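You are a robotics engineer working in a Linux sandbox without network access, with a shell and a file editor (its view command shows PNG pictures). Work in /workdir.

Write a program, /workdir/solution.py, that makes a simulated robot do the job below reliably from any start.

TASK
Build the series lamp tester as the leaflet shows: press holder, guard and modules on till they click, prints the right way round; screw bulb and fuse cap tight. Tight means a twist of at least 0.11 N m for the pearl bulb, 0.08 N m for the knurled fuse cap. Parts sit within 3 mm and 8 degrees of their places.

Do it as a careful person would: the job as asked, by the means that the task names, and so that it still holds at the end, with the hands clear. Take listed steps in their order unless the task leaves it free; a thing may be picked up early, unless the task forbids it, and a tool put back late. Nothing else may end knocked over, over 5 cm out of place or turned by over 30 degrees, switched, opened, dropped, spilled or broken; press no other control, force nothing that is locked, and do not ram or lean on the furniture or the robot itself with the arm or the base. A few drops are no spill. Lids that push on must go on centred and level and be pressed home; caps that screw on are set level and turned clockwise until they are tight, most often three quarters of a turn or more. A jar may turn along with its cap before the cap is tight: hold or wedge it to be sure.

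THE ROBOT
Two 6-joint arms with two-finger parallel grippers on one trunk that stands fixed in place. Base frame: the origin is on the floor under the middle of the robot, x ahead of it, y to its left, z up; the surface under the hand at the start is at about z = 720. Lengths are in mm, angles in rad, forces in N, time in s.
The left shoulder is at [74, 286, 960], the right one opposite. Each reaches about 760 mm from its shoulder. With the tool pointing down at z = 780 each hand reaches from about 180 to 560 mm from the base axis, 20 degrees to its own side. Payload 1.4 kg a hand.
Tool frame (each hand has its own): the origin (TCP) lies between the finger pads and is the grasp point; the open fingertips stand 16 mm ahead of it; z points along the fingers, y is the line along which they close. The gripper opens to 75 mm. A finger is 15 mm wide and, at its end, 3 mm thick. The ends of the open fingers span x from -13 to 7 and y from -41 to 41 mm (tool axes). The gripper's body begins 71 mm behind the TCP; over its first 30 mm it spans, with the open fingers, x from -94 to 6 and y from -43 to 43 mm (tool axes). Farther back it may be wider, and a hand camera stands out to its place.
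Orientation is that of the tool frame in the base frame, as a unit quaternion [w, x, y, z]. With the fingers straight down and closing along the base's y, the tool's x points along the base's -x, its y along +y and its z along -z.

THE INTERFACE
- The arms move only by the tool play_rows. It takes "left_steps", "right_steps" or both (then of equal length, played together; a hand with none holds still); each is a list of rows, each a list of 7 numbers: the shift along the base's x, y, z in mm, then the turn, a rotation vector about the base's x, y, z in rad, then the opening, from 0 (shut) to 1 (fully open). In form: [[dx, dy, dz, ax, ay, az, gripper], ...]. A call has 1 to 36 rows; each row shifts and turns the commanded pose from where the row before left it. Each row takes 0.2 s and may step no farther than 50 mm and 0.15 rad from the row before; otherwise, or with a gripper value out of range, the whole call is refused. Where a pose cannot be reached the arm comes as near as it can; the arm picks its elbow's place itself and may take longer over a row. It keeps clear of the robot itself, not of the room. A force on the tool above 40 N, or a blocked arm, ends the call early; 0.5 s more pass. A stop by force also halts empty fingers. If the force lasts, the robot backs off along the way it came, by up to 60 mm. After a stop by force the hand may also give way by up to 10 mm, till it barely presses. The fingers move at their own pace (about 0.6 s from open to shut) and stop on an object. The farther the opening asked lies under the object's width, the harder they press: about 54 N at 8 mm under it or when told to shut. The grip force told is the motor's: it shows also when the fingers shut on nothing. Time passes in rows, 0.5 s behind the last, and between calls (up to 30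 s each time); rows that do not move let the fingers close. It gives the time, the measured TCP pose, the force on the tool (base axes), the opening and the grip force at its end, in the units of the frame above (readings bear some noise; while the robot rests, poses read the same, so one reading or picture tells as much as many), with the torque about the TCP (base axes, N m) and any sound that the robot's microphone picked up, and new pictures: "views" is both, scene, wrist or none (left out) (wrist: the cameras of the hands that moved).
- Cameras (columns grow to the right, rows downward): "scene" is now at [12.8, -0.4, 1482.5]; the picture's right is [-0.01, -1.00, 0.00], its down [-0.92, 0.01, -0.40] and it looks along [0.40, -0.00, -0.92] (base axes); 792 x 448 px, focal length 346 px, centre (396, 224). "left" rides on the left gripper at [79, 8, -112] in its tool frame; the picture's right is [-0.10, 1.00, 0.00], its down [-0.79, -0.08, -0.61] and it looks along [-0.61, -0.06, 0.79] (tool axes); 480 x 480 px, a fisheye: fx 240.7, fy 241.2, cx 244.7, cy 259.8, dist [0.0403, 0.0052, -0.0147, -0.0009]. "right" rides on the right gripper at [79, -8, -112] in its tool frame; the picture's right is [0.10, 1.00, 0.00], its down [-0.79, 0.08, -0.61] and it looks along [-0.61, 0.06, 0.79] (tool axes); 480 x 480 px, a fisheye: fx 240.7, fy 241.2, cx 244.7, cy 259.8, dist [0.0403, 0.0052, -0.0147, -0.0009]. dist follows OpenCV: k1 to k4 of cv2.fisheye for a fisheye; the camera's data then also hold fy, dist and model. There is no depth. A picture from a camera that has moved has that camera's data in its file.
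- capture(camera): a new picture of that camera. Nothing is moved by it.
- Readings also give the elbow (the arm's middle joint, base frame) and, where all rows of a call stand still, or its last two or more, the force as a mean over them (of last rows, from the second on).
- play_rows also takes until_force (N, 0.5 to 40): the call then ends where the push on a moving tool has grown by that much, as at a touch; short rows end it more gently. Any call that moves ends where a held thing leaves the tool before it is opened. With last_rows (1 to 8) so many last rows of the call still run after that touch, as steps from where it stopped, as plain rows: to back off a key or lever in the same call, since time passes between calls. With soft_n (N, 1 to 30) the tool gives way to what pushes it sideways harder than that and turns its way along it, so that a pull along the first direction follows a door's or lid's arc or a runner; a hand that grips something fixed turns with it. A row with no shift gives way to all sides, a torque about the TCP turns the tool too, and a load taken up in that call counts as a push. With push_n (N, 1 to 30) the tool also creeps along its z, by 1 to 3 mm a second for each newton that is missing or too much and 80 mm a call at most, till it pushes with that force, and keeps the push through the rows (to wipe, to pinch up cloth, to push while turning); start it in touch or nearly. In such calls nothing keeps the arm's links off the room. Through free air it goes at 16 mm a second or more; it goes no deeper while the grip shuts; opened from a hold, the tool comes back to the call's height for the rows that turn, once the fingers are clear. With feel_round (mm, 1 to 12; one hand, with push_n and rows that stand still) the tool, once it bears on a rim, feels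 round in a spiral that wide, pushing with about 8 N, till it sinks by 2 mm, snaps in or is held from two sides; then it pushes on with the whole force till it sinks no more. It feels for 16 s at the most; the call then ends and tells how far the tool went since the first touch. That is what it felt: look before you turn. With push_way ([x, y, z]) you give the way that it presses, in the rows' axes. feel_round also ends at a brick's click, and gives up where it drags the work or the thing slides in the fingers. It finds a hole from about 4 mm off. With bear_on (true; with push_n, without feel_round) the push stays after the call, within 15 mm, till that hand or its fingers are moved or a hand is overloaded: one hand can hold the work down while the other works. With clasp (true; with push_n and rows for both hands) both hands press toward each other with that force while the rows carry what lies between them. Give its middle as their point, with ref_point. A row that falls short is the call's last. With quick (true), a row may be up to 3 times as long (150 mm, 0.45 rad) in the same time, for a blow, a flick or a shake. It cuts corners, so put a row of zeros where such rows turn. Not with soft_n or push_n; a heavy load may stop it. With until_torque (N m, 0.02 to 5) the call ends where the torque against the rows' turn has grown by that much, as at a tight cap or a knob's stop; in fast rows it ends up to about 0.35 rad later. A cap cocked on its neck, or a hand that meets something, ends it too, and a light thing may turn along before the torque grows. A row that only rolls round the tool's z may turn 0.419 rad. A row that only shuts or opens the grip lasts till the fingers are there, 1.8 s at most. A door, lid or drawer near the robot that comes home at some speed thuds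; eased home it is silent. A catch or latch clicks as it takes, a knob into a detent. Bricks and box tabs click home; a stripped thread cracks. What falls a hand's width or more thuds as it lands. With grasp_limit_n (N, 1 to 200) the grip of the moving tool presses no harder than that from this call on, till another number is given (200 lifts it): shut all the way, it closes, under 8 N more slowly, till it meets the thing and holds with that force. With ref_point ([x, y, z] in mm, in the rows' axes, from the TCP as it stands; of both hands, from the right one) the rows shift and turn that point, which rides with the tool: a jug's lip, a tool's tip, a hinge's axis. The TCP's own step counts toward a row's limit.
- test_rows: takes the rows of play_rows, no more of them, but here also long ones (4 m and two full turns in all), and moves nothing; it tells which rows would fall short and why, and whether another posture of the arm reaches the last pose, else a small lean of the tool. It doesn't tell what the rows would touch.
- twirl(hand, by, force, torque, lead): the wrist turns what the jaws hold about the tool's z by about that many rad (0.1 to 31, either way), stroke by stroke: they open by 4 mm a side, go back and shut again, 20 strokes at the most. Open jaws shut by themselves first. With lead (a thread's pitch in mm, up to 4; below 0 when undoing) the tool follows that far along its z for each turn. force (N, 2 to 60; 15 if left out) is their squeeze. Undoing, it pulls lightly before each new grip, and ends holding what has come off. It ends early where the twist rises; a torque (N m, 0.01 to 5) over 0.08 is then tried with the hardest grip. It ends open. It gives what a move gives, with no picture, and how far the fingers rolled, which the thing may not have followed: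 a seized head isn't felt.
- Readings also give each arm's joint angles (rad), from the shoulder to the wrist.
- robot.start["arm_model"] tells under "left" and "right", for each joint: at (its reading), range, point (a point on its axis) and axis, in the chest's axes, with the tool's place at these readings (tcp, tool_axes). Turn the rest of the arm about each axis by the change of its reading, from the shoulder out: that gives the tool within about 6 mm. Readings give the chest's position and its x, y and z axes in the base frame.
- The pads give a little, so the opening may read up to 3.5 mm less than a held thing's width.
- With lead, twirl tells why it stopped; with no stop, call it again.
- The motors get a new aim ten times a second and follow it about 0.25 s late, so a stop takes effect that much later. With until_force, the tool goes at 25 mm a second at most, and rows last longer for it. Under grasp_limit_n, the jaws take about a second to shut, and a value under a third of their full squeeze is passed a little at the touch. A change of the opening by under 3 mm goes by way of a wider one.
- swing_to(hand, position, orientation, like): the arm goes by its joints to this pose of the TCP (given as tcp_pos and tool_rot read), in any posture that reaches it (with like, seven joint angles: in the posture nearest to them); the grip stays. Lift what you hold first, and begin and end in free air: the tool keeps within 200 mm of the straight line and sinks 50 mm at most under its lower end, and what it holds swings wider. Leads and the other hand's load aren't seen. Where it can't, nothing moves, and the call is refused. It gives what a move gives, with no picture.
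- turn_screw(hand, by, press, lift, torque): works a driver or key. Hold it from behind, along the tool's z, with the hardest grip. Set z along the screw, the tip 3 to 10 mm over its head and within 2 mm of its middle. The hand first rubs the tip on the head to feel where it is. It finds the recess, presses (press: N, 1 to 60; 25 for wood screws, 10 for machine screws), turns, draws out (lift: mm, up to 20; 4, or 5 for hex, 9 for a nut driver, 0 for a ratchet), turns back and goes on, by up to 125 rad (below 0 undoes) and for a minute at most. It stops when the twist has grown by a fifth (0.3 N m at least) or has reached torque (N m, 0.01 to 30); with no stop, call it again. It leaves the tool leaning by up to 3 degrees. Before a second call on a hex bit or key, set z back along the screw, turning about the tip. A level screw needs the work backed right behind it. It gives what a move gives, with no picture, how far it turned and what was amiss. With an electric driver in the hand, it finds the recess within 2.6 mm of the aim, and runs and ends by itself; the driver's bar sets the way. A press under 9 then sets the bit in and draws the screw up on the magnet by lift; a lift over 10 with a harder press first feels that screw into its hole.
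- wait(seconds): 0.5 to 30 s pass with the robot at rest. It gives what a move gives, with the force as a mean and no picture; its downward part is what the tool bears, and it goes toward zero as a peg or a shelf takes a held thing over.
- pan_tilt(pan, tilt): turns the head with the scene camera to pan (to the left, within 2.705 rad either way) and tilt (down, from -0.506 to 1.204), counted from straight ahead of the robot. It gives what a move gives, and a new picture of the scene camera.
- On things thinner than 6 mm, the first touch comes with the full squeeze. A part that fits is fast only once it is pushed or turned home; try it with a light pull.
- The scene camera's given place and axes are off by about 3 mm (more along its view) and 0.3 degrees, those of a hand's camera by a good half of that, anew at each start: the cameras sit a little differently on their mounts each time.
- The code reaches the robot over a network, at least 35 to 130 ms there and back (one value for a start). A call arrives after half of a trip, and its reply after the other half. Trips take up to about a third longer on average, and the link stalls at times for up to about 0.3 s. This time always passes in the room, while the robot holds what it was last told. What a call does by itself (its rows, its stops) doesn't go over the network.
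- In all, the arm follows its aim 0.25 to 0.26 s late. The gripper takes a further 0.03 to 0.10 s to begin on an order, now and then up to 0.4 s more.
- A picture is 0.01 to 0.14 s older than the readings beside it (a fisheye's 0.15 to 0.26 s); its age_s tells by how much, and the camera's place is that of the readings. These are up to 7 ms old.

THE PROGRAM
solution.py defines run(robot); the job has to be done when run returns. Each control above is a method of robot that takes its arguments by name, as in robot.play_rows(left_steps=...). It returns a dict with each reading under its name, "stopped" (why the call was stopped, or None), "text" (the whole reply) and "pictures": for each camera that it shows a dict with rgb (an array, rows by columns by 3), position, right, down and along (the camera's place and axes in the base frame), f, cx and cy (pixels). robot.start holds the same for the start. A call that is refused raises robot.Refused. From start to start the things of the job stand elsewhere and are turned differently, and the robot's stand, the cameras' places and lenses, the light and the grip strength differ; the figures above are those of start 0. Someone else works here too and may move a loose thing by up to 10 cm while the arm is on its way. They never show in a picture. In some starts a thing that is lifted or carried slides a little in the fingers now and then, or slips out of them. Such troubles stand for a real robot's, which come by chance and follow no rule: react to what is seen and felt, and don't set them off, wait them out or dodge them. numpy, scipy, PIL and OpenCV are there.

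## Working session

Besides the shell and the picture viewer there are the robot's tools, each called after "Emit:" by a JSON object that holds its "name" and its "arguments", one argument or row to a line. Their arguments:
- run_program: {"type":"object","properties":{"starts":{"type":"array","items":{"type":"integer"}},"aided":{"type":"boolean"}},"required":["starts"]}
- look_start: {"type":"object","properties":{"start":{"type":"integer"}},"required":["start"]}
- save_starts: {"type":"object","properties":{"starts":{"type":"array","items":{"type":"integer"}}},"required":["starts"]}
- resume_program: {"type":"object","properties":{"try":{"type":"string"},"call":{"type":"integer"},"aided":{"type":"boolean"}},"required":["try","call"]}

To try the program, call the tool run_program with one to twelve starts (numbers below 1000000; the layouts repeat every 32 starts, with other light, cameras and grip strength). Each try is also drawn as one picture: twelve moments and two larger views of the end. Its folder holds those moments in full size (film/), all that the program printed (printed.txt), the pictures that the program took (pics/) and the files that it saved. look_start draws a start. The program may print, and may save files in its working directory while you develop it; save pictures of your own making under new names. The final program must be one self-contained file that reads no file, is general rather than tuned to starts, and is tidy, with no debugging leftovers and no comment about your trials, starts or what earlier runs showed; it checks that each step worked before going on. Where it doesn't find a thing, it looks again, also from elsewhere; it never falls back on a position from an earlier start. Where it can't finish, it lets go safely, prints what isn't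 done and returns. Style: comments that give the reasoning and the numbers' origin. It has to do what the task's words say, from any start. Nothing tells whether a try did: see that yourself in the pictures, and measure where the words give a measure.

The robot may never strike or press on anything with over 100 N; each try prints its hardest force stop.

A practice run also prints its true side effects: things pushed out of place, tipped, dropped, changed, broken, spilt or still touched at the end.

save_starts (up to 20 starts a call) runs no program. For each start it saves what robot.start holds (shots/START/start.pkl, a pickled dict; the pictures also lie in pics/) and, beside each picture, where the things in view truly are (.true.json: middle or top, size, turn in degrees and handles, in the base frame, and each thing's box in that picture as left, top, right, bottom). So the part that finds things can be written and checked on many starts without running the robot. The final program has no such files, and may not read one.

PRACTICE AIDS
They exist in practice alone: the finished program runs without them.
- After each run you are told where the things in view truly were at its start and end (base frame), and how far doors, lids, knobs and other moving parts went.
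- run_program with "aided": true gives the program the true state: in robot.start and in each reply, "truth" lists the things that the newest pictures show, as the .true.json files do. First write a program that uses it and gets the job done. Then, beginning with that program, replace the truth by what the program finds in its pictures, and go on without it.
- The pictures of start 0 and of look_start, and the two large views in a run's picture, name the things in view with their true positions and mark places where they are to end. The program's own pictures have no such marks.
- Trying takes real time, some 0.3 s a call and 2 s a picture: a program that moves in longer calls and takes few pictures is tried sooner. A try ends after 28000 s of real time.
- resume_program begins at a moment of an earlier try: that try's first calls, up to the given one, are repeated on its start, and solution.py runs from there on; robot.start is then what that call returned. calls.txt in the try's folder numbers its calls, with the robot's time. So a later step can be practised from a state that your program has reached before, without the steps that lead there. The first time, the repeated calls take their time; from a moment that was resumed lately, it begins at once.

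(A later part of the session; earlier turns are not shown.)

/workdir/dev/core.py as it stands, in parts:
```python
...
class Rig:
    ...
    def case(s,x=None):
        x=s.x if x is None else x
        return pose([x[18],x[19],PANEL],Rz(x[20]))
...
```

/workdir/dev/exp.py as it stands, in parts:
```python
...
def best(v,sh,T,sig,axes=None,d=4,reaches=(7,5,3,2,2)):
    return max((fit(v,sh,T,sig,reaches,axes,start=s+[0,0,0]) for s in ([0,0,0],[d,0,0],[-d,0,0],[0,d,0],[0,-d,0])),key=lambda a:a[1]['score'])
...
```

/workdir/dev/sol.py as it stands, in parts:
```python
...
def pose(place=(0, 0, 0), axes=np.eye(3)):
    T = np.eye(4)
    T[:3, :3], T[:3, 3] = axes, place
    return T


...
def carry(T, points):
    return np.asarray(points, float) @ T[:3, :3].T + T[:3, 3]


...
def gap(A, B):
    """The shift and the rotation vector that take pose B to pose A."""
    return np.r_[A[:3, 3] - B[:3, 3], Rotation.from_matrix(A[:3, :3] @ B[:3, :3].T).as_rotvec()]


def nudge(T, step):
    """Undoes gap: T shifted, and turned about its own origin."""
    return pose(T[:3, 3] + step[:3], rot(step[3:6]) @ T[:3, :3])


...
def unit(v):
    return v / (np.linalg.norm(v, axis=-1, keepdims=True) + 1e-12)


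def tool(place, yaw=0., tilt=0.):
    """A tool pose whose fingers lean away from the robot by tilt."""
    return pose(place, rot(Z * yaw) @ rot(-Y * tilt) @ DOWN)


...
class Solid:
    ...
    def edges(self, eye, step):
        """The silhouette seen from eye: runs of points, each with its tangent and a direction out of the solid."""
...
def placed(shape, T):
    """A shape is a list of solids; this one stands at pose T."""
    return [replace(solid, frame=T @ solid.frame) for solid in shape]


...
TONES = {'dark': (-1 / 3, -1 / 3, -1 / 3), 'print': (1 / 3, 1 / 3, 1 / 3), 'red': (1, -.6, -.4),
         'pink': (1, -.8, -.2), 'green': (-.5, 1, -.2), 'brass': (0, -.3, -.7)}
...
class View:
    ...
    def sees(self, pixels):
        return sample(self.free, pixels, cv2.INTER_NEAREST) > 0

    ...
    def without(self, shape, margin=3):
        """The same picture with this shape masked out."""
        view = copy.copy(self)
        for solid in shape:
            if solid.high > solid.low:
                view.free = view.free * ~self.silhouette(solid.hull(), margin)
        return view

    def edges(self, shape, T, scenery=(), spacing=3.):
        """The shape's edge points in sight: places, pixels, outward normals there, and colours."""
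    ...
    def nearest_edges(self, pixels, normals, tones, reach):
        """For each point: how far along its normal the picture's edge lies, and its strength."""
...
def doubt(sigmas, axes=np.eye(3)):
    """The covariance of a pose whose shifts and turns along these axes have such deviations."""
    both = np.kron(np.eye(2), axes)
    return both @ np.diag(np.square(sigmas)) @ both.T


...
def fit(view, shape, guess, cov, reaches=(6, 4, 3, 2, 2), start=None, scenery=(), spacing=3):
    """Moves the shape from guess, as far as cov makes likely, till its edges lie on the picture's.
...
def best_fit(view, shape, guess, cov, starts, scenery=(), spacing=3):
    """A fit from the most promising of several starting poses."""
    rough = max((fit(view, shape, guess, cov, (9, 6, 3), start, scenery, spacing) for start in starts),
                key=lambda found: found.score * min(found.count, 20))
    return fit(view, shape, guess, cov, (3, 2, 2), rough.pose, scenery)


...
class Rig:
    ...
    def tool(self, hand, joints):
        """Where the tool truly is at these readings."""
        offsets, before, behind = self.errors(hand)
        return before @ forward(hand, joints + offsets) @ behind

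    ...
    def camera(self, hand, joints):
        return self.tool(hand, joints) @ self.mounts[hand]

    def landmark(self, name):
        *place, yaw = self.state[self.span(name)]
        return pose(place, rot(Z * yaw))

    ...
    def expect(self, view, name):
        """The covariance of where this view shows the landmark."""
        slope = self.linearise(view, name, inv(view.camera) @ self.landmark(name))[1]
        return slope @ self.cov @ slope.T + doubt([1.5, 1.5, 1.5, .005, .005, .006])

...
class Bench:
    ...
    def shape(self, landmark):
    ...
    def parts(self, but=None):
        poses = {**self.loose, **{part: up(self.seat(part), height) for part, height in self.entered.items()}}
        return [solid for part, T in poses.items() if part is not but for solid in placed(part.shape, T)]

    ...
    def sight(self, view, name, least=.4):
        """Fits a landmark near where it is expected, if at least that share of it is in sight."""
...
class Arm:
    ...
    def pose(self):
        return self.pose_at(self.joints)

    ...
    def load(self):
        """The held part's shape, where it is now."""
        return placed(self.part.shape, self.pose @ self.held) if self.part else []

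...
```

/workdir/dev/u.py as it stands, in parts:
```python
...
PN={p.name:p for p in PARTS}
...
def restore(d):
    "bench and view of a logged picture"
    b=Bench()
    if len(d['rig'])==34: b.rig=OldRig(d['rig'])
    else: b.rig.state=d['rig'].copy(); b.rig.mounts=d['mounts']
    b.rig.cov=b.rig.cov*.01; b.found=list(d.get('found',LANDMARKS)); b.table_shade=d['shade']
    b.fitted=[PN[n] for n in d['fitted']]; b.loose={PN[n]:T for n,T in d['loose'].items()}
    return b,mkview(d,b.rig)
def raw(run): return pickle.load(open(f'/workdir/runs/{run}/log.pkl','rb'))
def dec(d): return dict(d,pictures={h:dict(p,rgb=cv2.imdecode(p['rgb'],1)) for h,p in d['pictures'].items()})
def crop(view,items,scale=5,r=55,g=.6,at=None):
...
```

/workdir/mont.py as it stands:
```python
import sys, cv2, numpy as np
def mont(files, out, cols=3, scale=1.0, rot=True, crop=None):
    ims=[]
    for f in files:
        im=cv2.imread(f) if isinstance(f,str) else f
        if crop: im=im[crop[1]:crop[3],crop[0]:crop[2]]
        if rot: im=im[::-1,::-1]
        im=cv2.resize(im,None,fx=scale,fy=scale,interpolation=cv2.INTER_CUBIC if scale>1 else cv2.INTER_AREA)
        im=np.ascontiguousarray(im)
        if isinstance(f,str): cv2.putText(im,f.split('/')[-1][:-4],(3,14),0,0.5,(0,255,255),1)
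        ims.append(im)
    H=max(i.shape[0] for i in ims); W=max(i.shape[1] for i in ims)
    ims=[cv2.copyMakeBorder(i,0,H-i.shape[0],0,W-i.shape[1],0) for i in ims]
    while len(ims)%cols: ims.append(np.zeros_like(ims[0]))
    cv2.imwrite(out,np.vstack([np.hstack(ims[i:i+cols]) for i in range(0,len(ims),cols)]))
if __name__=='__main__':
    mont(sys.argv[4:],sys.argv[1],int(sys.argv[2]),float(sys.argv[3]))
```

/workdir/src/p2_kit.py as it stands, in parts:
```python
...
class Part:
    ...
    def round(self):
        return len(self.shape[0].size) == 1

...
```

View /workdir/v/a.png

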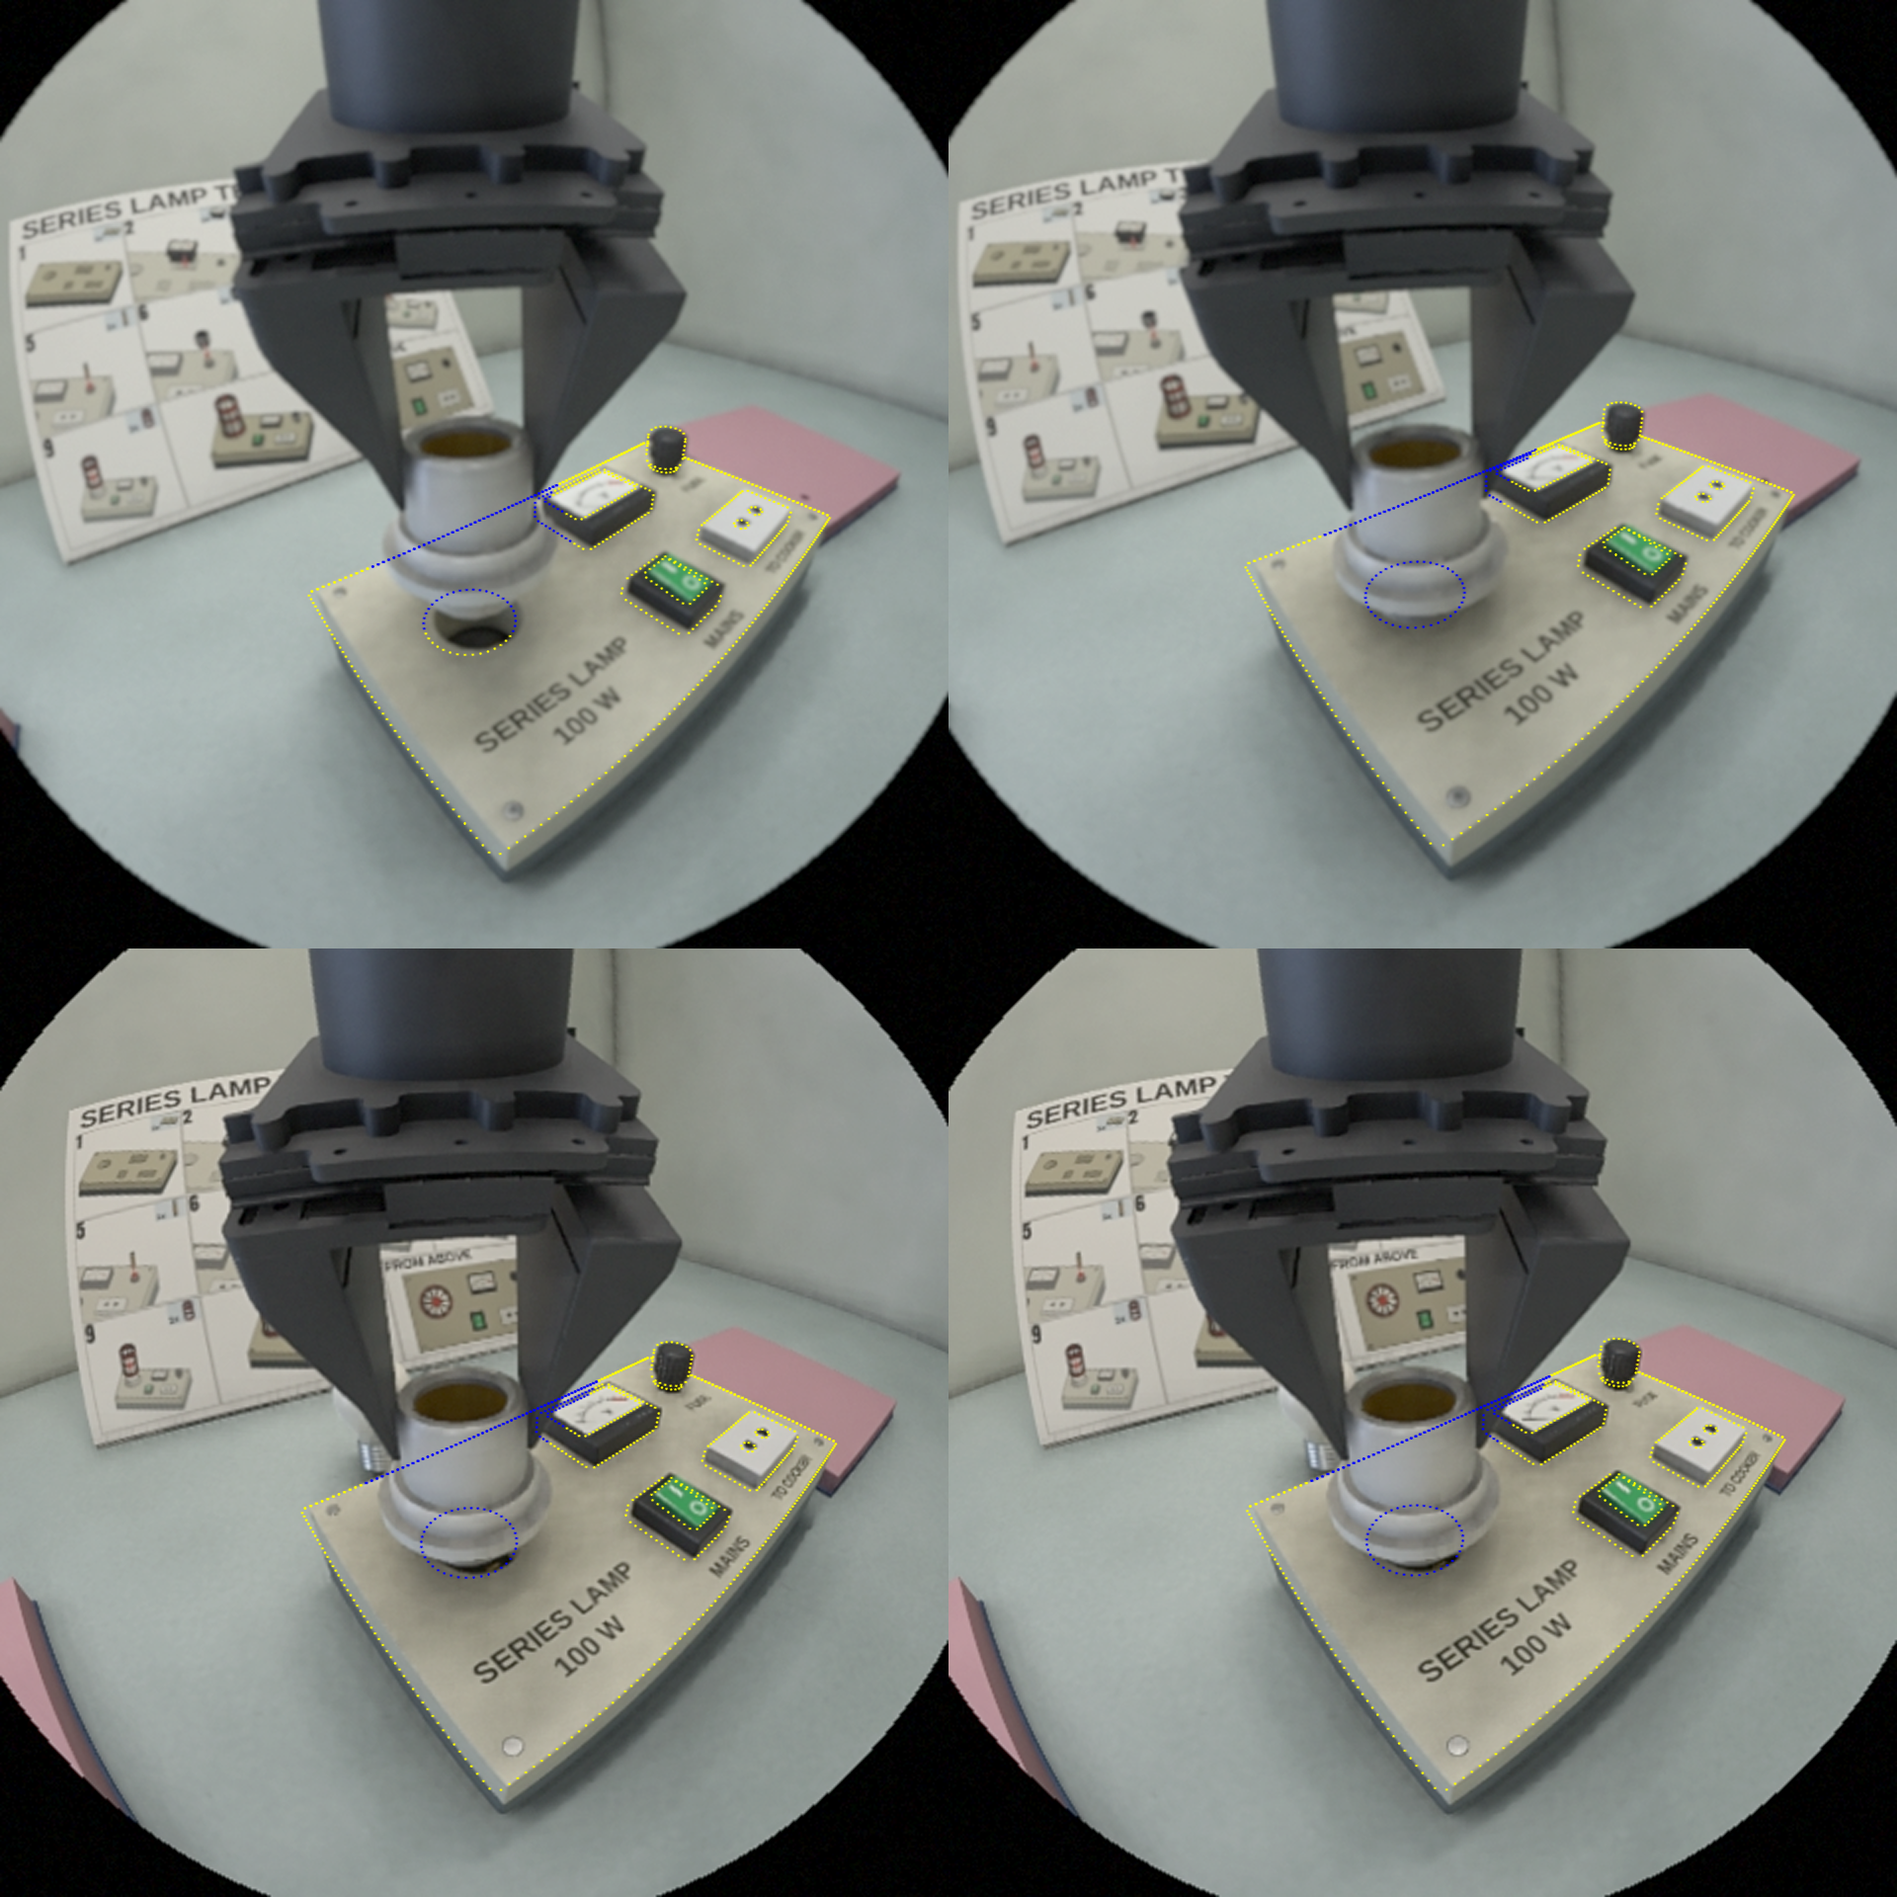

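```bash
cd /workdir; export OPENBLAS_NUM_THREADS=1; cat > dev/i2.py <<'E'
# collects the close views of the case from logs
from u import *
out=[]
for f in sorted(glob.glob('/workdir/runs/020_*')+glob.glob('/workdir/runs/019_*')):
    run=f.split('/')[-1]; log=raw(run); tr={}
    ks=[k for k,d in enumerate(log) if d['pictures'] and d['tag'] in('insert','check','approach','set_down') and not (k+1<len(log) and log[k+1]['pictures'] and log[k+1]['tag']==d['tag'])]
    if run=='020_start115': ks=ks[:45]
    for k in ks:
        d=log[k]; tr={t['name']:t for e in log[:k+1] for t in e.get('truth') or []}
        out.append((run,k,{a:b for a,b in d.items() if a not in('kw','truth')},tr))
pickle.dump(out,open('/workdir/dev/case.pkl','wb')); print(len(out))
E
cd dev; python3 i2.py; ls -la case.pkl
cat > i3.py <<'E'
from u import *
import sol
D=pickle.load(open('case.pkl','rb'))
def prep(d):
    d=dec(d); b,v=restore(d); h=d['hand']
    b.entered={PN[n]:x for n,x in d.get('entered',{}).items()}
    if h in d['held']:
        n,held=d['held'][h]; v=v.without(placed(PN[n].shape,b.rig.tool(h,v.joints)@held),6)
    return b,v
if __name__=='__main__':
  R=[]
  for run,k,d,tr in D[::2]:
    b,v=prep(d); sol.TONES.pop('cream',None)
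    f0=b.sight(v,'case',.15)
    if not f0.count: continue
    w=v.without(b.parts()); sh=b.shape('case'); g=b.rig.landmark('case'); cov=b.rig.expect(v,'case')
    f1=fit(w,sh,g,cov,(4,3,2,2))
    sol.TONES['cream']=(.6,1.4,-2)
    f2=b.sight(v,'case',.15)
    sol.TONES.pop('cream')
    f3=fit(w,sh,g,cov,(3,2,2),f2.pose)
    fs=[f0,f1,f2,f3]; best=max([f0,f1,f3],key=lambda f:f.score)
    seat=pose((12,68,0))
    e=[np.linalg.norm(gap(f.pose@seat,best.pose@seat)[:2]) for f in fs]
    R.append([f.score for f in fs]+e)
    if max(e)>.8 or best.score<.8: print(run,k,d['tag'],d['hand'],list(d['held'].values())[0][0] if d['held'] else '',f0.count,np.array(R[-1]))
  R=np.array(R); print(len(R)); print(np.percentile(R,[0,2,10,50,90,98,100],axis=0))
E
timeout 550 python3 i3.py
```

```text
Traceback (most recent call last):
  File "/workdir/dev/i2.py", line 5, in <module>
    run=f.split('/')[-1]; log=raw(run); tr={}
                              ~~~^^^^^
  File "/workdir/dev/u.py", line 58, in raw
    def raw(run): return pickle.load(open(f'/workdir/runs/{run}/log.pkl','rb'))
                                     ~~~~^^^^^^^^^^^^^^^^^^^^^^^^^^^^^^^^^^^^^
FileNotFoundError: [Errno 2] No such file or directory: '/workdir/runs/019_start64/log.pkl'
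ls: cannot access 'case.pkl': No such file or directory
Traceback (most recent call last):
  File "/workdir/dev/i3.py", line 3, in <module>
    D=pickle.load(open('case.pkl','rb'))
                  ~~~~^^^^^^^^^^^^^^^^^
FileNotFoundError: [Errno 2] No such file or directory: 'case.pkl'
```

```bash
cd /workdir; export OPENBLAS_NUM_THREADS=1; ls runs/019_*/log.pkl runs/018_*/log.pkl; sed -i "s#glob.glob('/workdir/runs/020_\*')+glob.glob('/workdir/runs/019_\*')#glob.glob('/workdir/runs/020_*/log.pkl')+glob.glob('/workdir/runs/019_*/log.pkl')#; s#f.split('/')\[-1\]#f.split('/')[-2]#" dev/i2.py; cd dev; python3 i2.py; ls -la case.pkl; timeout 520 python3 i3.py
```

```text
runs/018_start32/log.pkl
runs/018_start34/log.pkl
runs/018_start41/log.pkl
runs/018_start43/log.pkl
runs/018_start45/log.pkl
runs/018_start46/log.pkl
runs/018_start51/log.pkl
runs/018_start59/log.pkl
runs/019_start68/log.pkl
runs/019_start69/log.pkl
runs/019_start70/log.pkl
runs/019_start75/log.pkl
runs/019_start85/log.pkl
586
-rw-r--r-- 1 agent agent 176759745 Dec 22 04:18 case.pkl
019_start68 228 insert left lamp holder 332 [0.99 0.99 0.93 0.82 0.   0.   2.41 2.75]
019_start69 188 approach left  496 [0.92 0.92 0.93 0.92 0.   0.   1.32 0.  ]
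019_start70 194 check left  368 [0.97 0.97 0.99 0.96 0.   0.01 1.71 0.01]
019_start75 26 approach right  292 [0.99 0.99 0.52 0.74 0.   0.03 2.52 0.78]
019_start75 68 approach right  303 [0.99 0.99 0.59 0.76 0.   0.   4.01 0.09]
019_start85 25 approach right  198 [0.99 0.99 0.8  0.99 0.   0.   0.82 0.  ]
019_start85 76 check right  287 [0.98 0.98 0.93 0.98 0.   0.   2.09 0.  ]
019_start85 99 check right  290 [0.99 0.99 0.9  0.83 0.   0.   2.23 2.59]
020_start105 353 approach right  270 [0.77 0.75 0.83 0.75 0.   0.03 0.19 0.03]
020_start105 387 insert right bulb 645 [0.76 0.77 0.78 0.77 0.01 0.   0.3  0.  ]
020_start105 398 insert right bulb 651 [0.77 0.77 0.76 0.76 0.   0.   0.37 0.01]
020_start105 424 set_down right bulb 328 [0.73 0.73 0.66 0.73 0.   0.01 0.77 0.  ]
020_start105 452 approach right  161 [0.95 0.95 0.95 0.95 0.   0.01 1.41 0.01]
020_start105 555 check right  233 [0.91 0.91 0.9  0.91 0.   0.   1.26 0.  ]
020_start107 207 check right  608 [0.95 0.95 0.94 0.95 0.   0.   0.8  0.01]
020_start107 289 insert left lamp holder 573 [0.76 0.91 0.91 0.91 2.85 0.   0.26 0.  ]
020_start107 367 check left  592 [0.85 0.55 0.84 0.85 0.   4.35 0.19 0.  ]
020_start109 34 set_down right voltmeter 93 [0.98 0.98 0.89 0.98 0.   0.02 0.98 0.01]
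020_start109 91 approach right  253 [0.96 0.96 0.98 0.96 0.   0.   0.85 0.01]
020_start109 124 approach right  380 [0.98 0.98 0.96 0.98 0.   0.   1.18 0.  ]
020_start109 277 insert left lamp holder 544 [0.87 0.94 0.95 0.94 2.48 0.   0.28 0.  ]
020_start109 287 insert left lamp holder 551 [0.75 0.75 0.93 0.93 3.48 3.48 0.31 0.  ]
020_start109 310 insert left lamp holder 557 [0.84 0.94 0.95 0.94 2.8  0.   0.27 0.  ]
020_start109 317 insert left lamp holder 543 [0.75 0.94 0.94 0.94 3.36 0.   0.29 0.  ]
020_start109 377 approach right  385 [0.95 0.85 0.96 0.95 0.   1.22 0.25 0.  ]
020_start110 135 approach right  133 [0.98 0.98 0.75 0.98 0.   0.   2.08 0.01]
020_start110 182 insert right fuse cap 715 [0.96 0.96 0.9  0.96 0.   0.   1.09 0.  ]
020_start110 231 insert right fuse cap 738 [0.97 0.97 0.9  0.97 0.   0.   0.97 0.  ]
020_start111 26 approach right  130 [0.99 0.99 0.95 0.99 0.   0.01 1.34 0.01]
020_start111 40 approach right  167 [0.95 0.95 0.68 0.95 0.   0.01 1.13 0.02]
020_start111 91 approach right  160 [0.89 0.89 0.97 0.89 0.   0.   0.88 0.  ]
020_start111 163 insert right fuse cap 752 [0.88 0.88 0.86 0.85 0.   0.   1.32 0.02]
020_start111 194 insert right fuse cap 743 [0.93 0.93 0.89 0.93 0.   0.   1.07 0.  ]
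020_start111 207 check right  675 [0.94 0.94 0.91 0.94 0.   0.   1.31 0.  ]
020_start111 275 insert left lamp holder 582 [0.73 0.88 0.92 0.88 3.97 0.   0.32 0.  ]
020_start111 425 insert left lamp holder 603 [0.72 0.87 0.88 0.87 3.99 0.   0.3  0.  ]
020_start111 469 insert left lamp holder 595 [0.68 0.84 0.91 0.84 4.28 0.   0.28 0.  ]
020_start111 511 insert left lamp holder 611 [0.72 0.88 0.89 0.88 3.99 0.   0.32 0.  ]
020_start115 74 approach right  148 [0.99 0.99 0.99 0.99 0.   0.01 0.98 0.01]
020_start115 138 insert right fuse 347 [0.93 0.93 0.92 0.93 0.   0.   0.99 0.  ]
020_start115 182 approach right  357 [0.96 0.96 0.91 0.96 0.   0.   0.9  0.  ]
020_start123 277 insert left lamp holder 546 [0.72 0.91 0.94 0.91 4.22 0.   0.28 0.  ]
020_start123 352 insert right bulb 655 [0.8  0.79 0.86 0.79 0.   0.   0.06 0.  ]
020_start96 95 approach right  225 [0.86 0.86 0.96 0.86 0.   0.05 0.9  0.06]
020_start96 152 approach right  241 [0.92 0.91 0.88 0.92 0.   0.   1.6  0.  ]
020_start96 163 insert right fuse cap 723 [0.93 0.93 0.93 0.93 0.   0.   0.82 0.  ]
020_start96 244 insert left lamp holder 502 [0.9  0.92 0.94 0.92 1.88 0.   0.67 0.  ]
020_start96 255 check left  538 [0.92 0.92 0.94 0.89 0.   0.01 1.22 1.29]
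020_start96 340 insert left guard 466 [0.85 0.86 0.91 0.86 0.01 0.   0.91 0.  ]
275
[[0.68 0.47 0.52 0.73 0.   0.   0.02 0.  ]
 [0.74 0.77 0.76 0.78 0.   0.   0.06 0.  ]
 [0.85 0.86 0.84 0.85 0.   0.   0.11 0.  ]
 [0.95 0.95 0.93 0.95 0.   0.   0.35 0.  ]
 [0.99 0.99 0.98 0.99 0.01 0.01 0.84 0.01]
 [1.   1.   0.99 1.   3.42 0.06 1.9  0.07]
 [1.   1.   1.   1.   4.28 4.35 4.01 2.75]]
```

```bash
cd /workdir/dev; export OPENBLAS_NUM_THREADS=1; cat > i4.py <<'E'
from i3 import *
from dataclasses import replace
R=[]
C0=list(sol.CASE)
for run,k,d,tr in [x for x in D if x[2]['tag']=='insert' and x[2]['held'] and list(x[2]['held'].values())[0][0] in('lamp holder','bulb','guard')]+D[::9]:
    b,v=prep(d); sol.CASE[:]=C0
    f0=b.sight(v,'case',.15)
    if not f0.count: continue
    w=v.without(b.parts()); sh=b.shape('case'); g=b.rig.landmark('case'); cov=b.rig.expect(v,'case')
    f1=max([f0]+[fit(w,sh,g,cov,(3,2,2),pose(4*s)@f0.pose) for s in (X,Y,-X,-Y)],key=lambda f:f.score)
    sol.CASE[0]=replace(C0[0],rims='tb')
    f2=b.sight(v,'case',.15)
    f3=fit(w,sh,g,cov,(3,2,2),f2.pose)
    sol.CASE[:]=C0; sol.TONES['cream']=(.6,1.4,-2); f4=b.sight(v,'case',.15); sol.TONES.pop('cream'); f4=fit(w,sh,g,cov,(3,2,2),f4.pose)
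    fs=[f0,f1,f2,f3,f4]; best=max([f0,f1,f3,f4],key=lambda f:f.score)
    seat=pose((12,68,0))
    e=[np.linalg.norm(gap(f.pose@seat,best.pose@seat)[:2]) for f in fs]
    R.append([f.score for f in fs]+e)
    if max(e)>.8 or best.score<.8: print(run,k,d['tag'],d['hand'],list(d['held'].values())[0][0] if d['held'] else '',f0.count,np.array(R[-1]))
R=np.array(R); print(len(R)); print(np.percentile(R,[0,2,10,50,90,98,100],axis=0))
E
timeout 550 python3 i4.py
```

```text
019_start68 125 insert left lamp holder 366 [0.93 0.96 0.93 0.93 0.96 0.94 0.   0.58 0.89 0.01]
019_start68 228 insert left lamp holder 332 [0.99 0.99 0.95 0.99 0.82 0.   0.   0.15 0.   2.75]
019_start69 88 insert left lamp holder 275 [0.96 0.96 0.72 0.96 0.97 0.   0.   1.18 0.   0.  ]
019_start69 94 insert left lamp holder 296 [0.98 0.98 0.72 0.98 0.98 0.   0.   1.52 0.   0.01]
019_start69 96 insert left lamp holder 305 [0.97 0.97 0.7  0.97 0.97 0.02 0.   1.54 0.03 0.03]
019_start70 168 insert left guard 379 [0.93 0.95 0.81 0.93 0.93 0.16 0.   1.09 0.18 0.17]
020_start105 380 insert right bulb 708 [0.79 0.79 0.8  0.8  0.79 0.   0.   0.03 0.   0.  ]
020_start105 387 insert right bulb 645 [0.76 0.77 0.77 0.76 0.77 0.   0.01 0.02 0.   0.  ]
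020_start105 398 insert right bulb 651 [0.77 0.77 0.76 0.77 0.76 0.01 0.   0.01 0.01 0.01]
020_start105 402 insert right bulb 640 [0.74 0.75 0.75 0.75 0.74 0.02 0.   0.   0.01 0.02]
020_start105 459 insert right bulb 735 [0.8  0.8  0.8  0.8  0.8  0.   0.   0.02 0.   0.  ]
020_start105 548 insert right guard 291 [0.82 0.83 0.82 0.81 0.81 0.73 0.   0.73 0.85 0.77]
020_start107 289 insert left lamp holder 573 [0.76 0.91 0.92 0.91 0.91 2.85 0.   0.22 0.   0.  ]
020_start107 294 insert left lamp holder 562 [0.68 0.87 0.89 0.87 0.87 3.82 0.   0.26 0.   0.  ]
020_start107 357 insert left bulb 653 [0.8  0.8  0.82 0.8  0.8  0.03 0.03 0.17 0.05 0.  ]
020_start109 277 insert left lamp holder 544 [0.87 0.94 0.95 0.95 0.94 2.48 0.   0.12 0.   0.  ]
020_start109 282 insert left lamp holder 538 [0.78 0.95 0.96 0.95 0.95 3.23 0.   0.14 0.   0.  ]
020_start109 287 insert left lamp holder 551 [0.75 0.93 0.94 0.93 0.93 3.48 0.   0.15 0.   0.  ]
020_start109 310 insert left lamp holder 557 [0.84 0.94 0.95 0.94 0.94 2.8  0.   0.11 0.   0.  ]
020_start109 315 insert left lamp holder 528 [0.77 0.94 0.95 0.94 0.94 3.41 0.   0.15 0.   0.  ]
020_start109 317 insert left lamp holder 543 [0.75 0.94 0.95 0.94 0.94 3.36 0.   0.14 0.   0.  ]
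020_start111 275 insert left lamp holder 582 [0.73 0.88 0.91 0.88 0.88 3.97 0.   0.2  0.   0.  ]
020_start111 295 insert left lamp holder 579 [0.73 0.89 0.9  0.89 0.89 3.88 0.   0.23 0.   0.  ]
020_start111 336 insert left lamp holder 594 [0.71 0.87 0.89 0.87 0.87 4.11 0.   0.18 0.   0.  ]
020_start111 379 insert left lamp holder 591 [0.7  0.87 0.88 0.86 0.86 4.14 0.   0.2  0.   0.  ]
020_start111 425 insert left lamp holder 603 [0.72 0.87 0.89 0.87 0.87 3.99 0.   0.19 0.   0.  ]
020_start111 469 insert left lamp holder 595 [0.68 0.84 0.86 0.84 0.84 4.28 0.   0.23 0.   0.  ]
020_start111 505 insert left lamp holder 576 [0.76 0.88 0.91 0.88 0.88 3.27 0.   0.19 0.   0.  ]
020_start111 511 insert left lamp holder 611 [0.72 0.88 0.89 0.88 0.88 3.99 0.   0.18 0.   0.  ]
020_start123 256 insert left lamp holder 578 [0.73 0.92 0.94 0.92 0.93 3.67 0.   0.37 0.   0.  ]
020_start123 277 insert left lamp holder 546 [0.72 0.91 0.92 0.91 0.91 4.22 0.   0.35 0.   0.  ]
020_start123 352 insert right bulb 655 [0.8  0.8  0.8  0.79 0.79 0.   0.   0.01 0.   0.  ]
020_start123 356 insert right bulb 655 [0.78 0.78 0.78 0.78 0.78 0.   0.   0.02 0.   0.  ]
020_start96 239 insert left lamp holder 500 [0.89 0.91 0.91 0.91 0.91 1.91 0.   0.03 0.   0.  ]
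020_start96 244 insert left lamp holder 502 [0.9  0.92 0.86 0.92 0.92 1.88 0.   0.04 0.01 0.  ]
020_start96 246 insert left lamp holder 503 [0.89 0.92 0.85 0.92 0.92 1.99 0.   0.04 0.   0.  ]
020_start96 274 insert left bulb 589 [0.85 0.85 0.85 0.85 0.84 0.11 0.11 0.84 0.   0.09]
020_start96 334 insert left guard 453 [0.9  0.9  0.87 0.9  0.9  0.01 0.   1.14 0.01 0.01]
019_start68 228 insert left lamp holder 332 [0.99 0.99 0.95 0.99 0.82 0.   0.   0.15 0.   2.75]
019_start70 194 check left  368 [0.97 0.97 0.85 0.97 0.96 0.03 0.   1.8  0.02 0.03]
020_start105 380 insert right bulb 708 [0.79 0.79 0.8  0.8  0.79 0.   0.   0.03 0.   0.  ]
020_start105 548 insert right guard 291 [0.82 0.83 0.82 0.81 0.81 0.73 0.   0.73 0.85 0.77]
020_start109 287 insert left lamp holder 551 [0.75 0.93 0.94 0.93 0.93 3.48 0.   0.15 0.   0.  ]
020_start111 275 insert left lamp holder 582 [0.73 0.88 0.91 0.88 0.88 3.97 0.   0.2  0.   0.  ]
020_start111 379 insert left lamp holder 591 [0.7  0.87 0.88 0.86 0.86 4.14 0.   0.2  0.   0.  ]
020_start111 469 insert left lamp holder 595 [0.68 0.84 0.86 0.84 0.84 4.28 0.   0.23 0.   0.  ]
020_start115 208 check right  322 [0.96 0.96 0.74 0.96 0.96 0.   0.   1.54 0.   0.  ]
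020_start96 274 insert left bulb 589 [0.85 0.85 0.85 0.85 0.84 0.11 0.11 0.84 0.   0.09]
020_start96 354 check left  454 [0.87 0.88 0.84 0.87 0.87 1.42 0.   1.5  1.45 1.39]
215
[[0.68 0.75 0.67 0.75 0.74 0.   0.   0.   0.   0.  ]
 [0.7  0.79 0.75 0.79 0.79 0.   0.   0.   0.   0.  ]
 [0.77 0.84 0.82 0.84 0.83 0.   0.   0.   0.   0.  ]
 [0.93 0.93 0.93 0.93 0.93 0.   0.   0.11 0.   0.  ]
 [0.99 0.99 0.99 0.99 0.99 2.28 0.   0.51 0.01 0.02]
 [1.   1.   1.   1.   1.   4.13 0.02 1.41 0.17 0.6 ]
 [1.   1.   1.   1.   1.   4.28 0.11 1.8  1.45 2.75]]
```

```bash
cd /workdir/dev; export OPENBLAS_NUM_THREADS=1; cat > i5.py <<'E'
from i3 import *
ims=[]
want=[('020_start105',402),('020_start123',356),('020_start105',325),('020_start105',366)]
for run,k,d,tr in D:
    if (run,k) not in want: continue
    b,v=prep(d); f=b.sight(v,'case',.15); w=v.without(b.parts())
    pts,px,nm,col=w.edges(b.shape('case'),f.pose); m=w.sees(px); px,nm,col=px[m],nm[m],col[m]
    off,st=w.nearest_edges(px,nm,np.array([TONES.get(c,(0,0,0)) for c in col]),2)
    ok=(abs(off)<1)&(st>3); print(run,k,f.score,{c:(int((col==c).sum()),round(ok[col==c].mean(),2)) for c in set(col)})
    im=cv2.resize((255*(v.lens['rgb'][...,::-1]/255.)**.8).astype(np.uint8),None,fx=3,fy=3,interpolation=cv2.INTER_CUBIC)
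    for q,o in zip(px,ok): cv2.circle(im,tuple(int(a) for a in np.round(((q+.5)*3-.5)*16)),14,(0,255,255) if o else (0,0,255),-1,cv2.LINE_AA,4)
    ims.append(im[150:950,240:1200])
mont(ims,'/workdir/v/a.png',2)
E
timeout 550 python3 i5.py
```

```text
020_start105 325 0.8558692421991084 {np.str_('print'): (48, np.float64(1.0)), np.str_('cream'): (300, np.float64(0.99)), np.str_('dark'): (152, np.float64(0.84)), np.str_('white'): (123, np.float64(0.59)), np.str_('brass'): (24, np.float64(0.38)), np.str_('green'): (26, np.float64(1.0))}
020_start105 366 0.8839160839160839 {np.str_('print'): (56, np.float64(1.0)), np.str_('cream'): (328, np.float64(0.98)), np.str_('dark'): (171, np.float64(0.87)), np.str_('white'): (130, np.float64(0.59)), np.str_('green'): (30, np.float64(1.0))}
020_start105 402 0.7421875 {np.str_('print'): (64, np.float64(1.0)), np.str_('cream'): (253, np.float64(0.84)), np.str_('dark'): (180, np.float64(0.65)), np.str_('white'): (109, np.float64(0.45)), np.str_('green'): (34, np.float64(1.0))}
020_start123 356 0.7801526717557252 {np.str_('print'): (64, np.float64(1.0)), np.str_('cream'): (297, np.float64(0.86)), np.str_('dark'): (143, np.float64(0.89)), np.str_('white'): (108, np.float64(0.44)), np.str_('brass'): (9, np.float64(0.0)), np.str_('green'): (34, np.float64(0.59))}
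```

View /workdir/v/a.png

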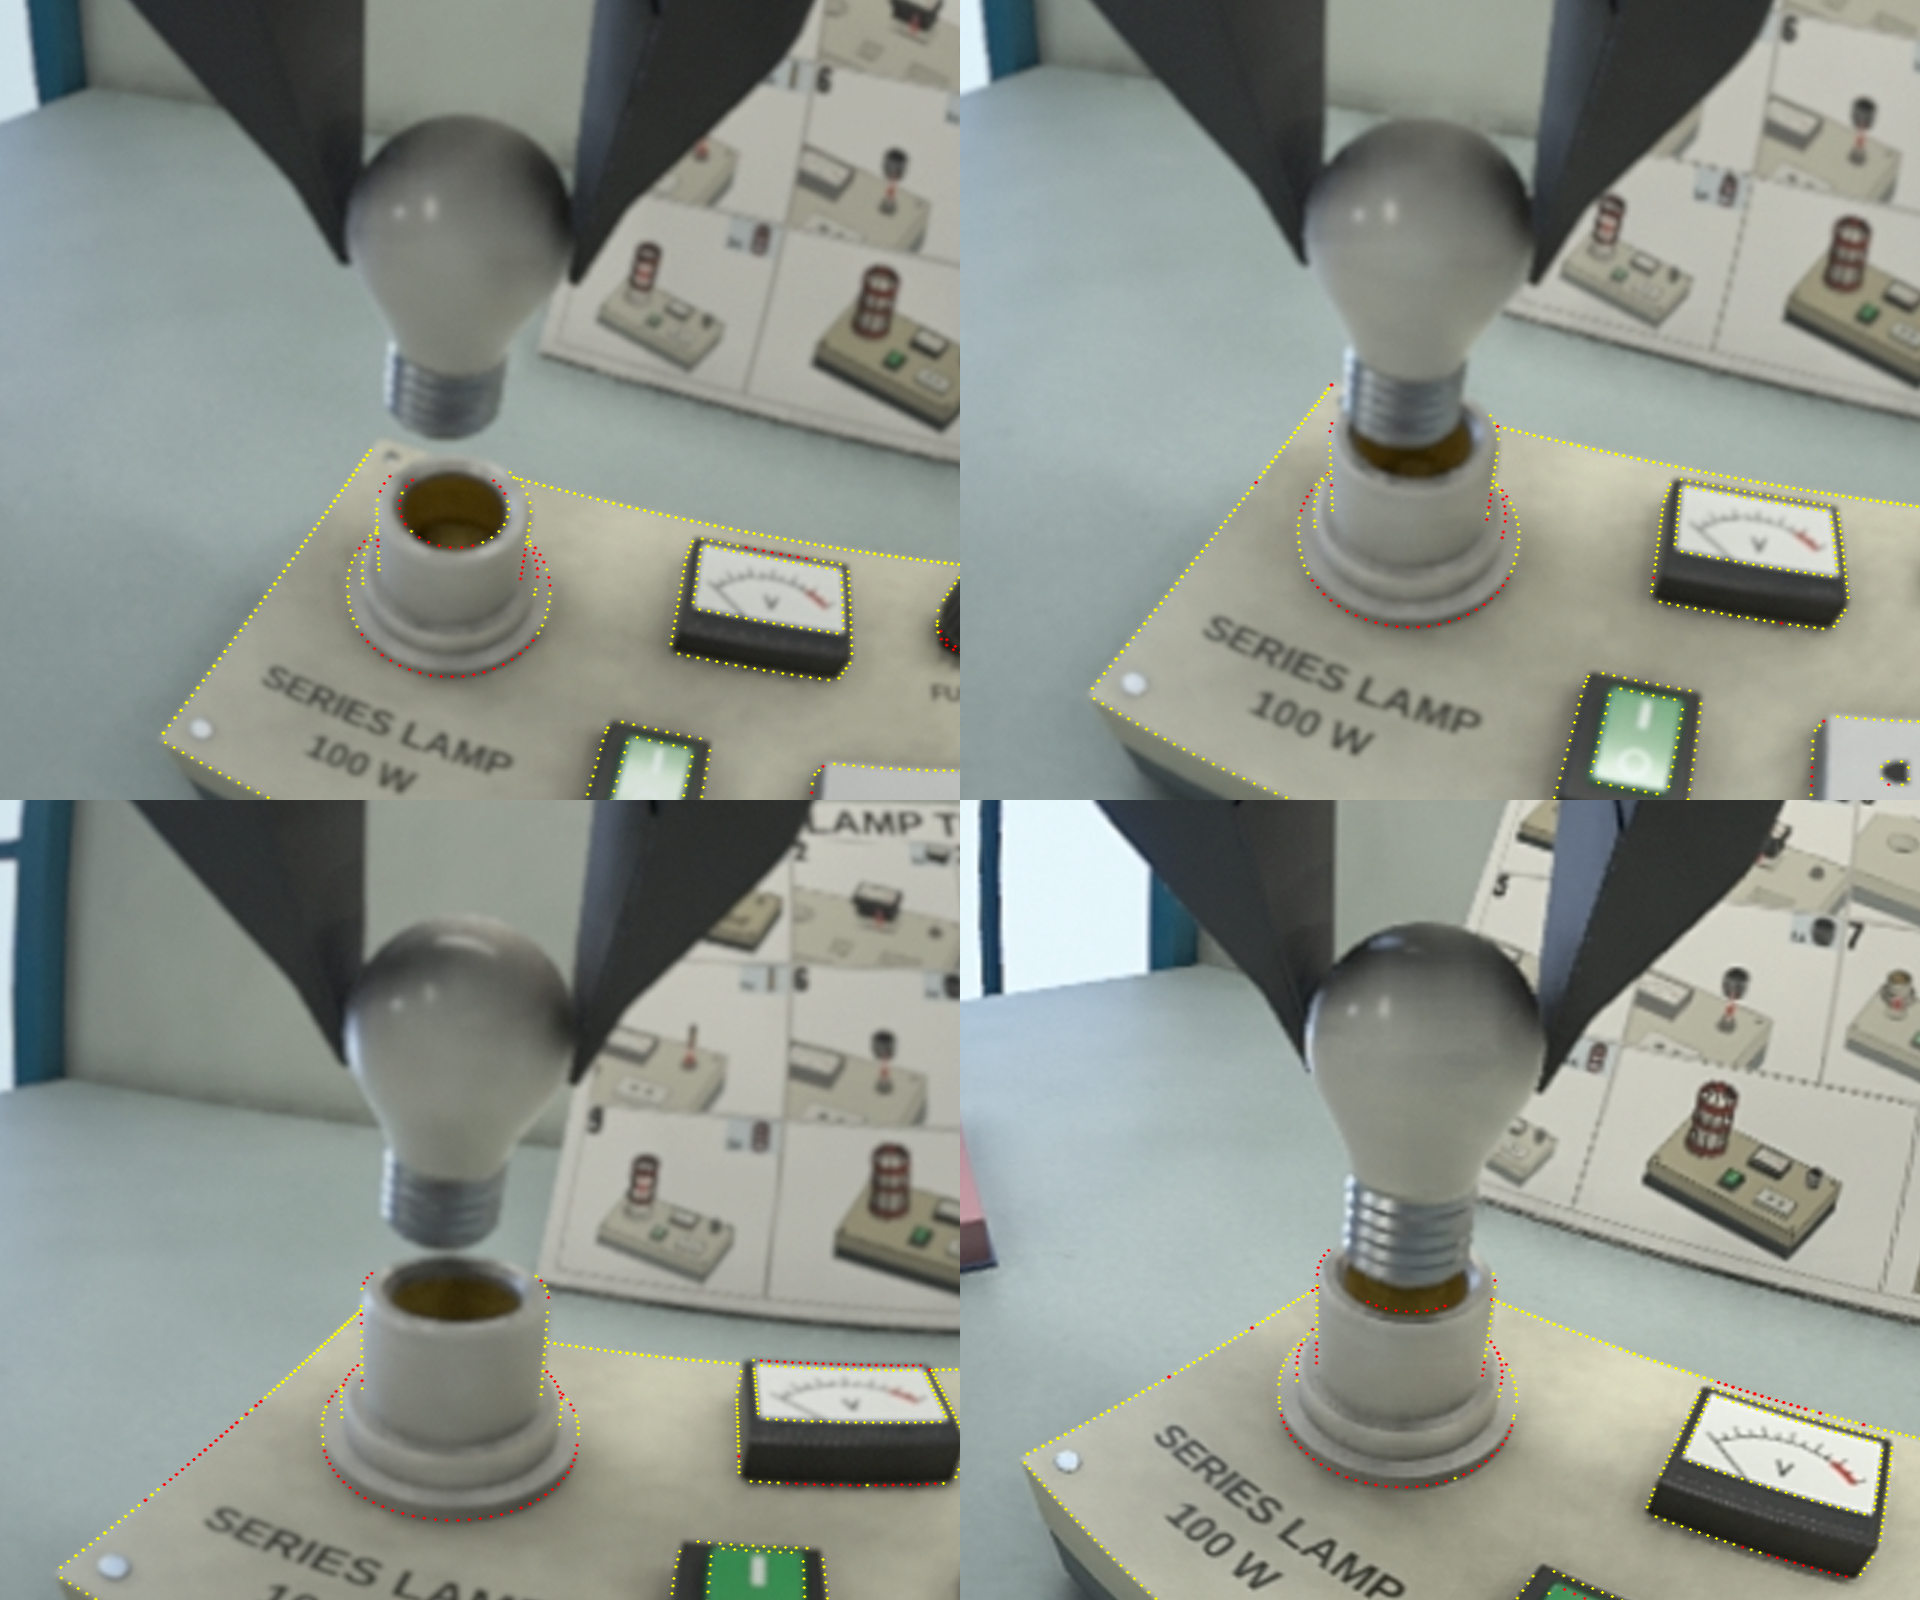

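```bash
cd /workdir/dev; export OPENBLAS_NUM_THREADS=1; cat > i6.py <<'E'
from i3 import *
ims=[]
want=[('020_start105',325),('020_start105',366),('020_start105',459)]
for run,k,d,tr in D:
    if (run,k) not in want: continue
    d=dec(d); b,v=restore(d); h=d['hand']; n,held=d['held'][h]; p=PN[n]; P=b.rig.tool(h,v.joints); guess=P@held
    sight=unit(guess[:3,3]-v.camera[:3,3])
    swing = np.r_[np.cross(P[:3, 1], guess[:3, 3] - carry(P, PAD_MIDDLE)), P[:3, 1]]
    cov = doubt([2, 2, 2, .012, .012, .015]) + np.outer(swing, swing) * .01 ** 2
    cov[:3, :3] -= np.outer(sight, sight) * (2 ** 2 - .3 ** 2)
    f = fit(v, p.shape, guess, cov, (5, 3, 2, 2), spacing=2)
    cov = doubt([4, 1, 4, .015, .015, .015], P[:3, :3]) + np.outer(swing, swing) * .15 ** 2
    starts = [up(nudge(guess, swing * angle), -drop) for drop in (0, 5, 10) for angle in (-.15, 0, .15)]
    s = best_fit(v, p.shape, guess, cov, starts)
    print(k,f.score,f.count,fmt(gap(f.pose,guess)),s.score,s.count,fmt(gap(s.pose,guess)))
    for T in (f.pose,s.pose): ims.append(crop(v,[(p.shape,T)],5,62,.8,at=carry(guess,Z*35)))
mont(ims,'/workdir/v/a.png',3)
E
timeout 550 python3 i6.py
```

```text
325 0.56 100 [-0.2 -1.1 -0.2] [-0.3  0.6  0. ] 0.8260869565217391 69 [ 7.8  2.8 -0.8] [ 2.9 -5.   0.2]
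366 0.55 100 [-0.2  0.1 -0.2] [ 0.2  0.2 -0. ] 0.8852459016393442 61 [-8.9 -3.5  0.5] [-4.2 11.7  0.2]
459 0.5638297872340425 94 [-1.2 -0.2 -1.1] [-1.5 -0.2  0. ] 0.8484848484848485 66 [ 8.   0.1 -0. ] [ -1.1 -11.3  -0.2]
```

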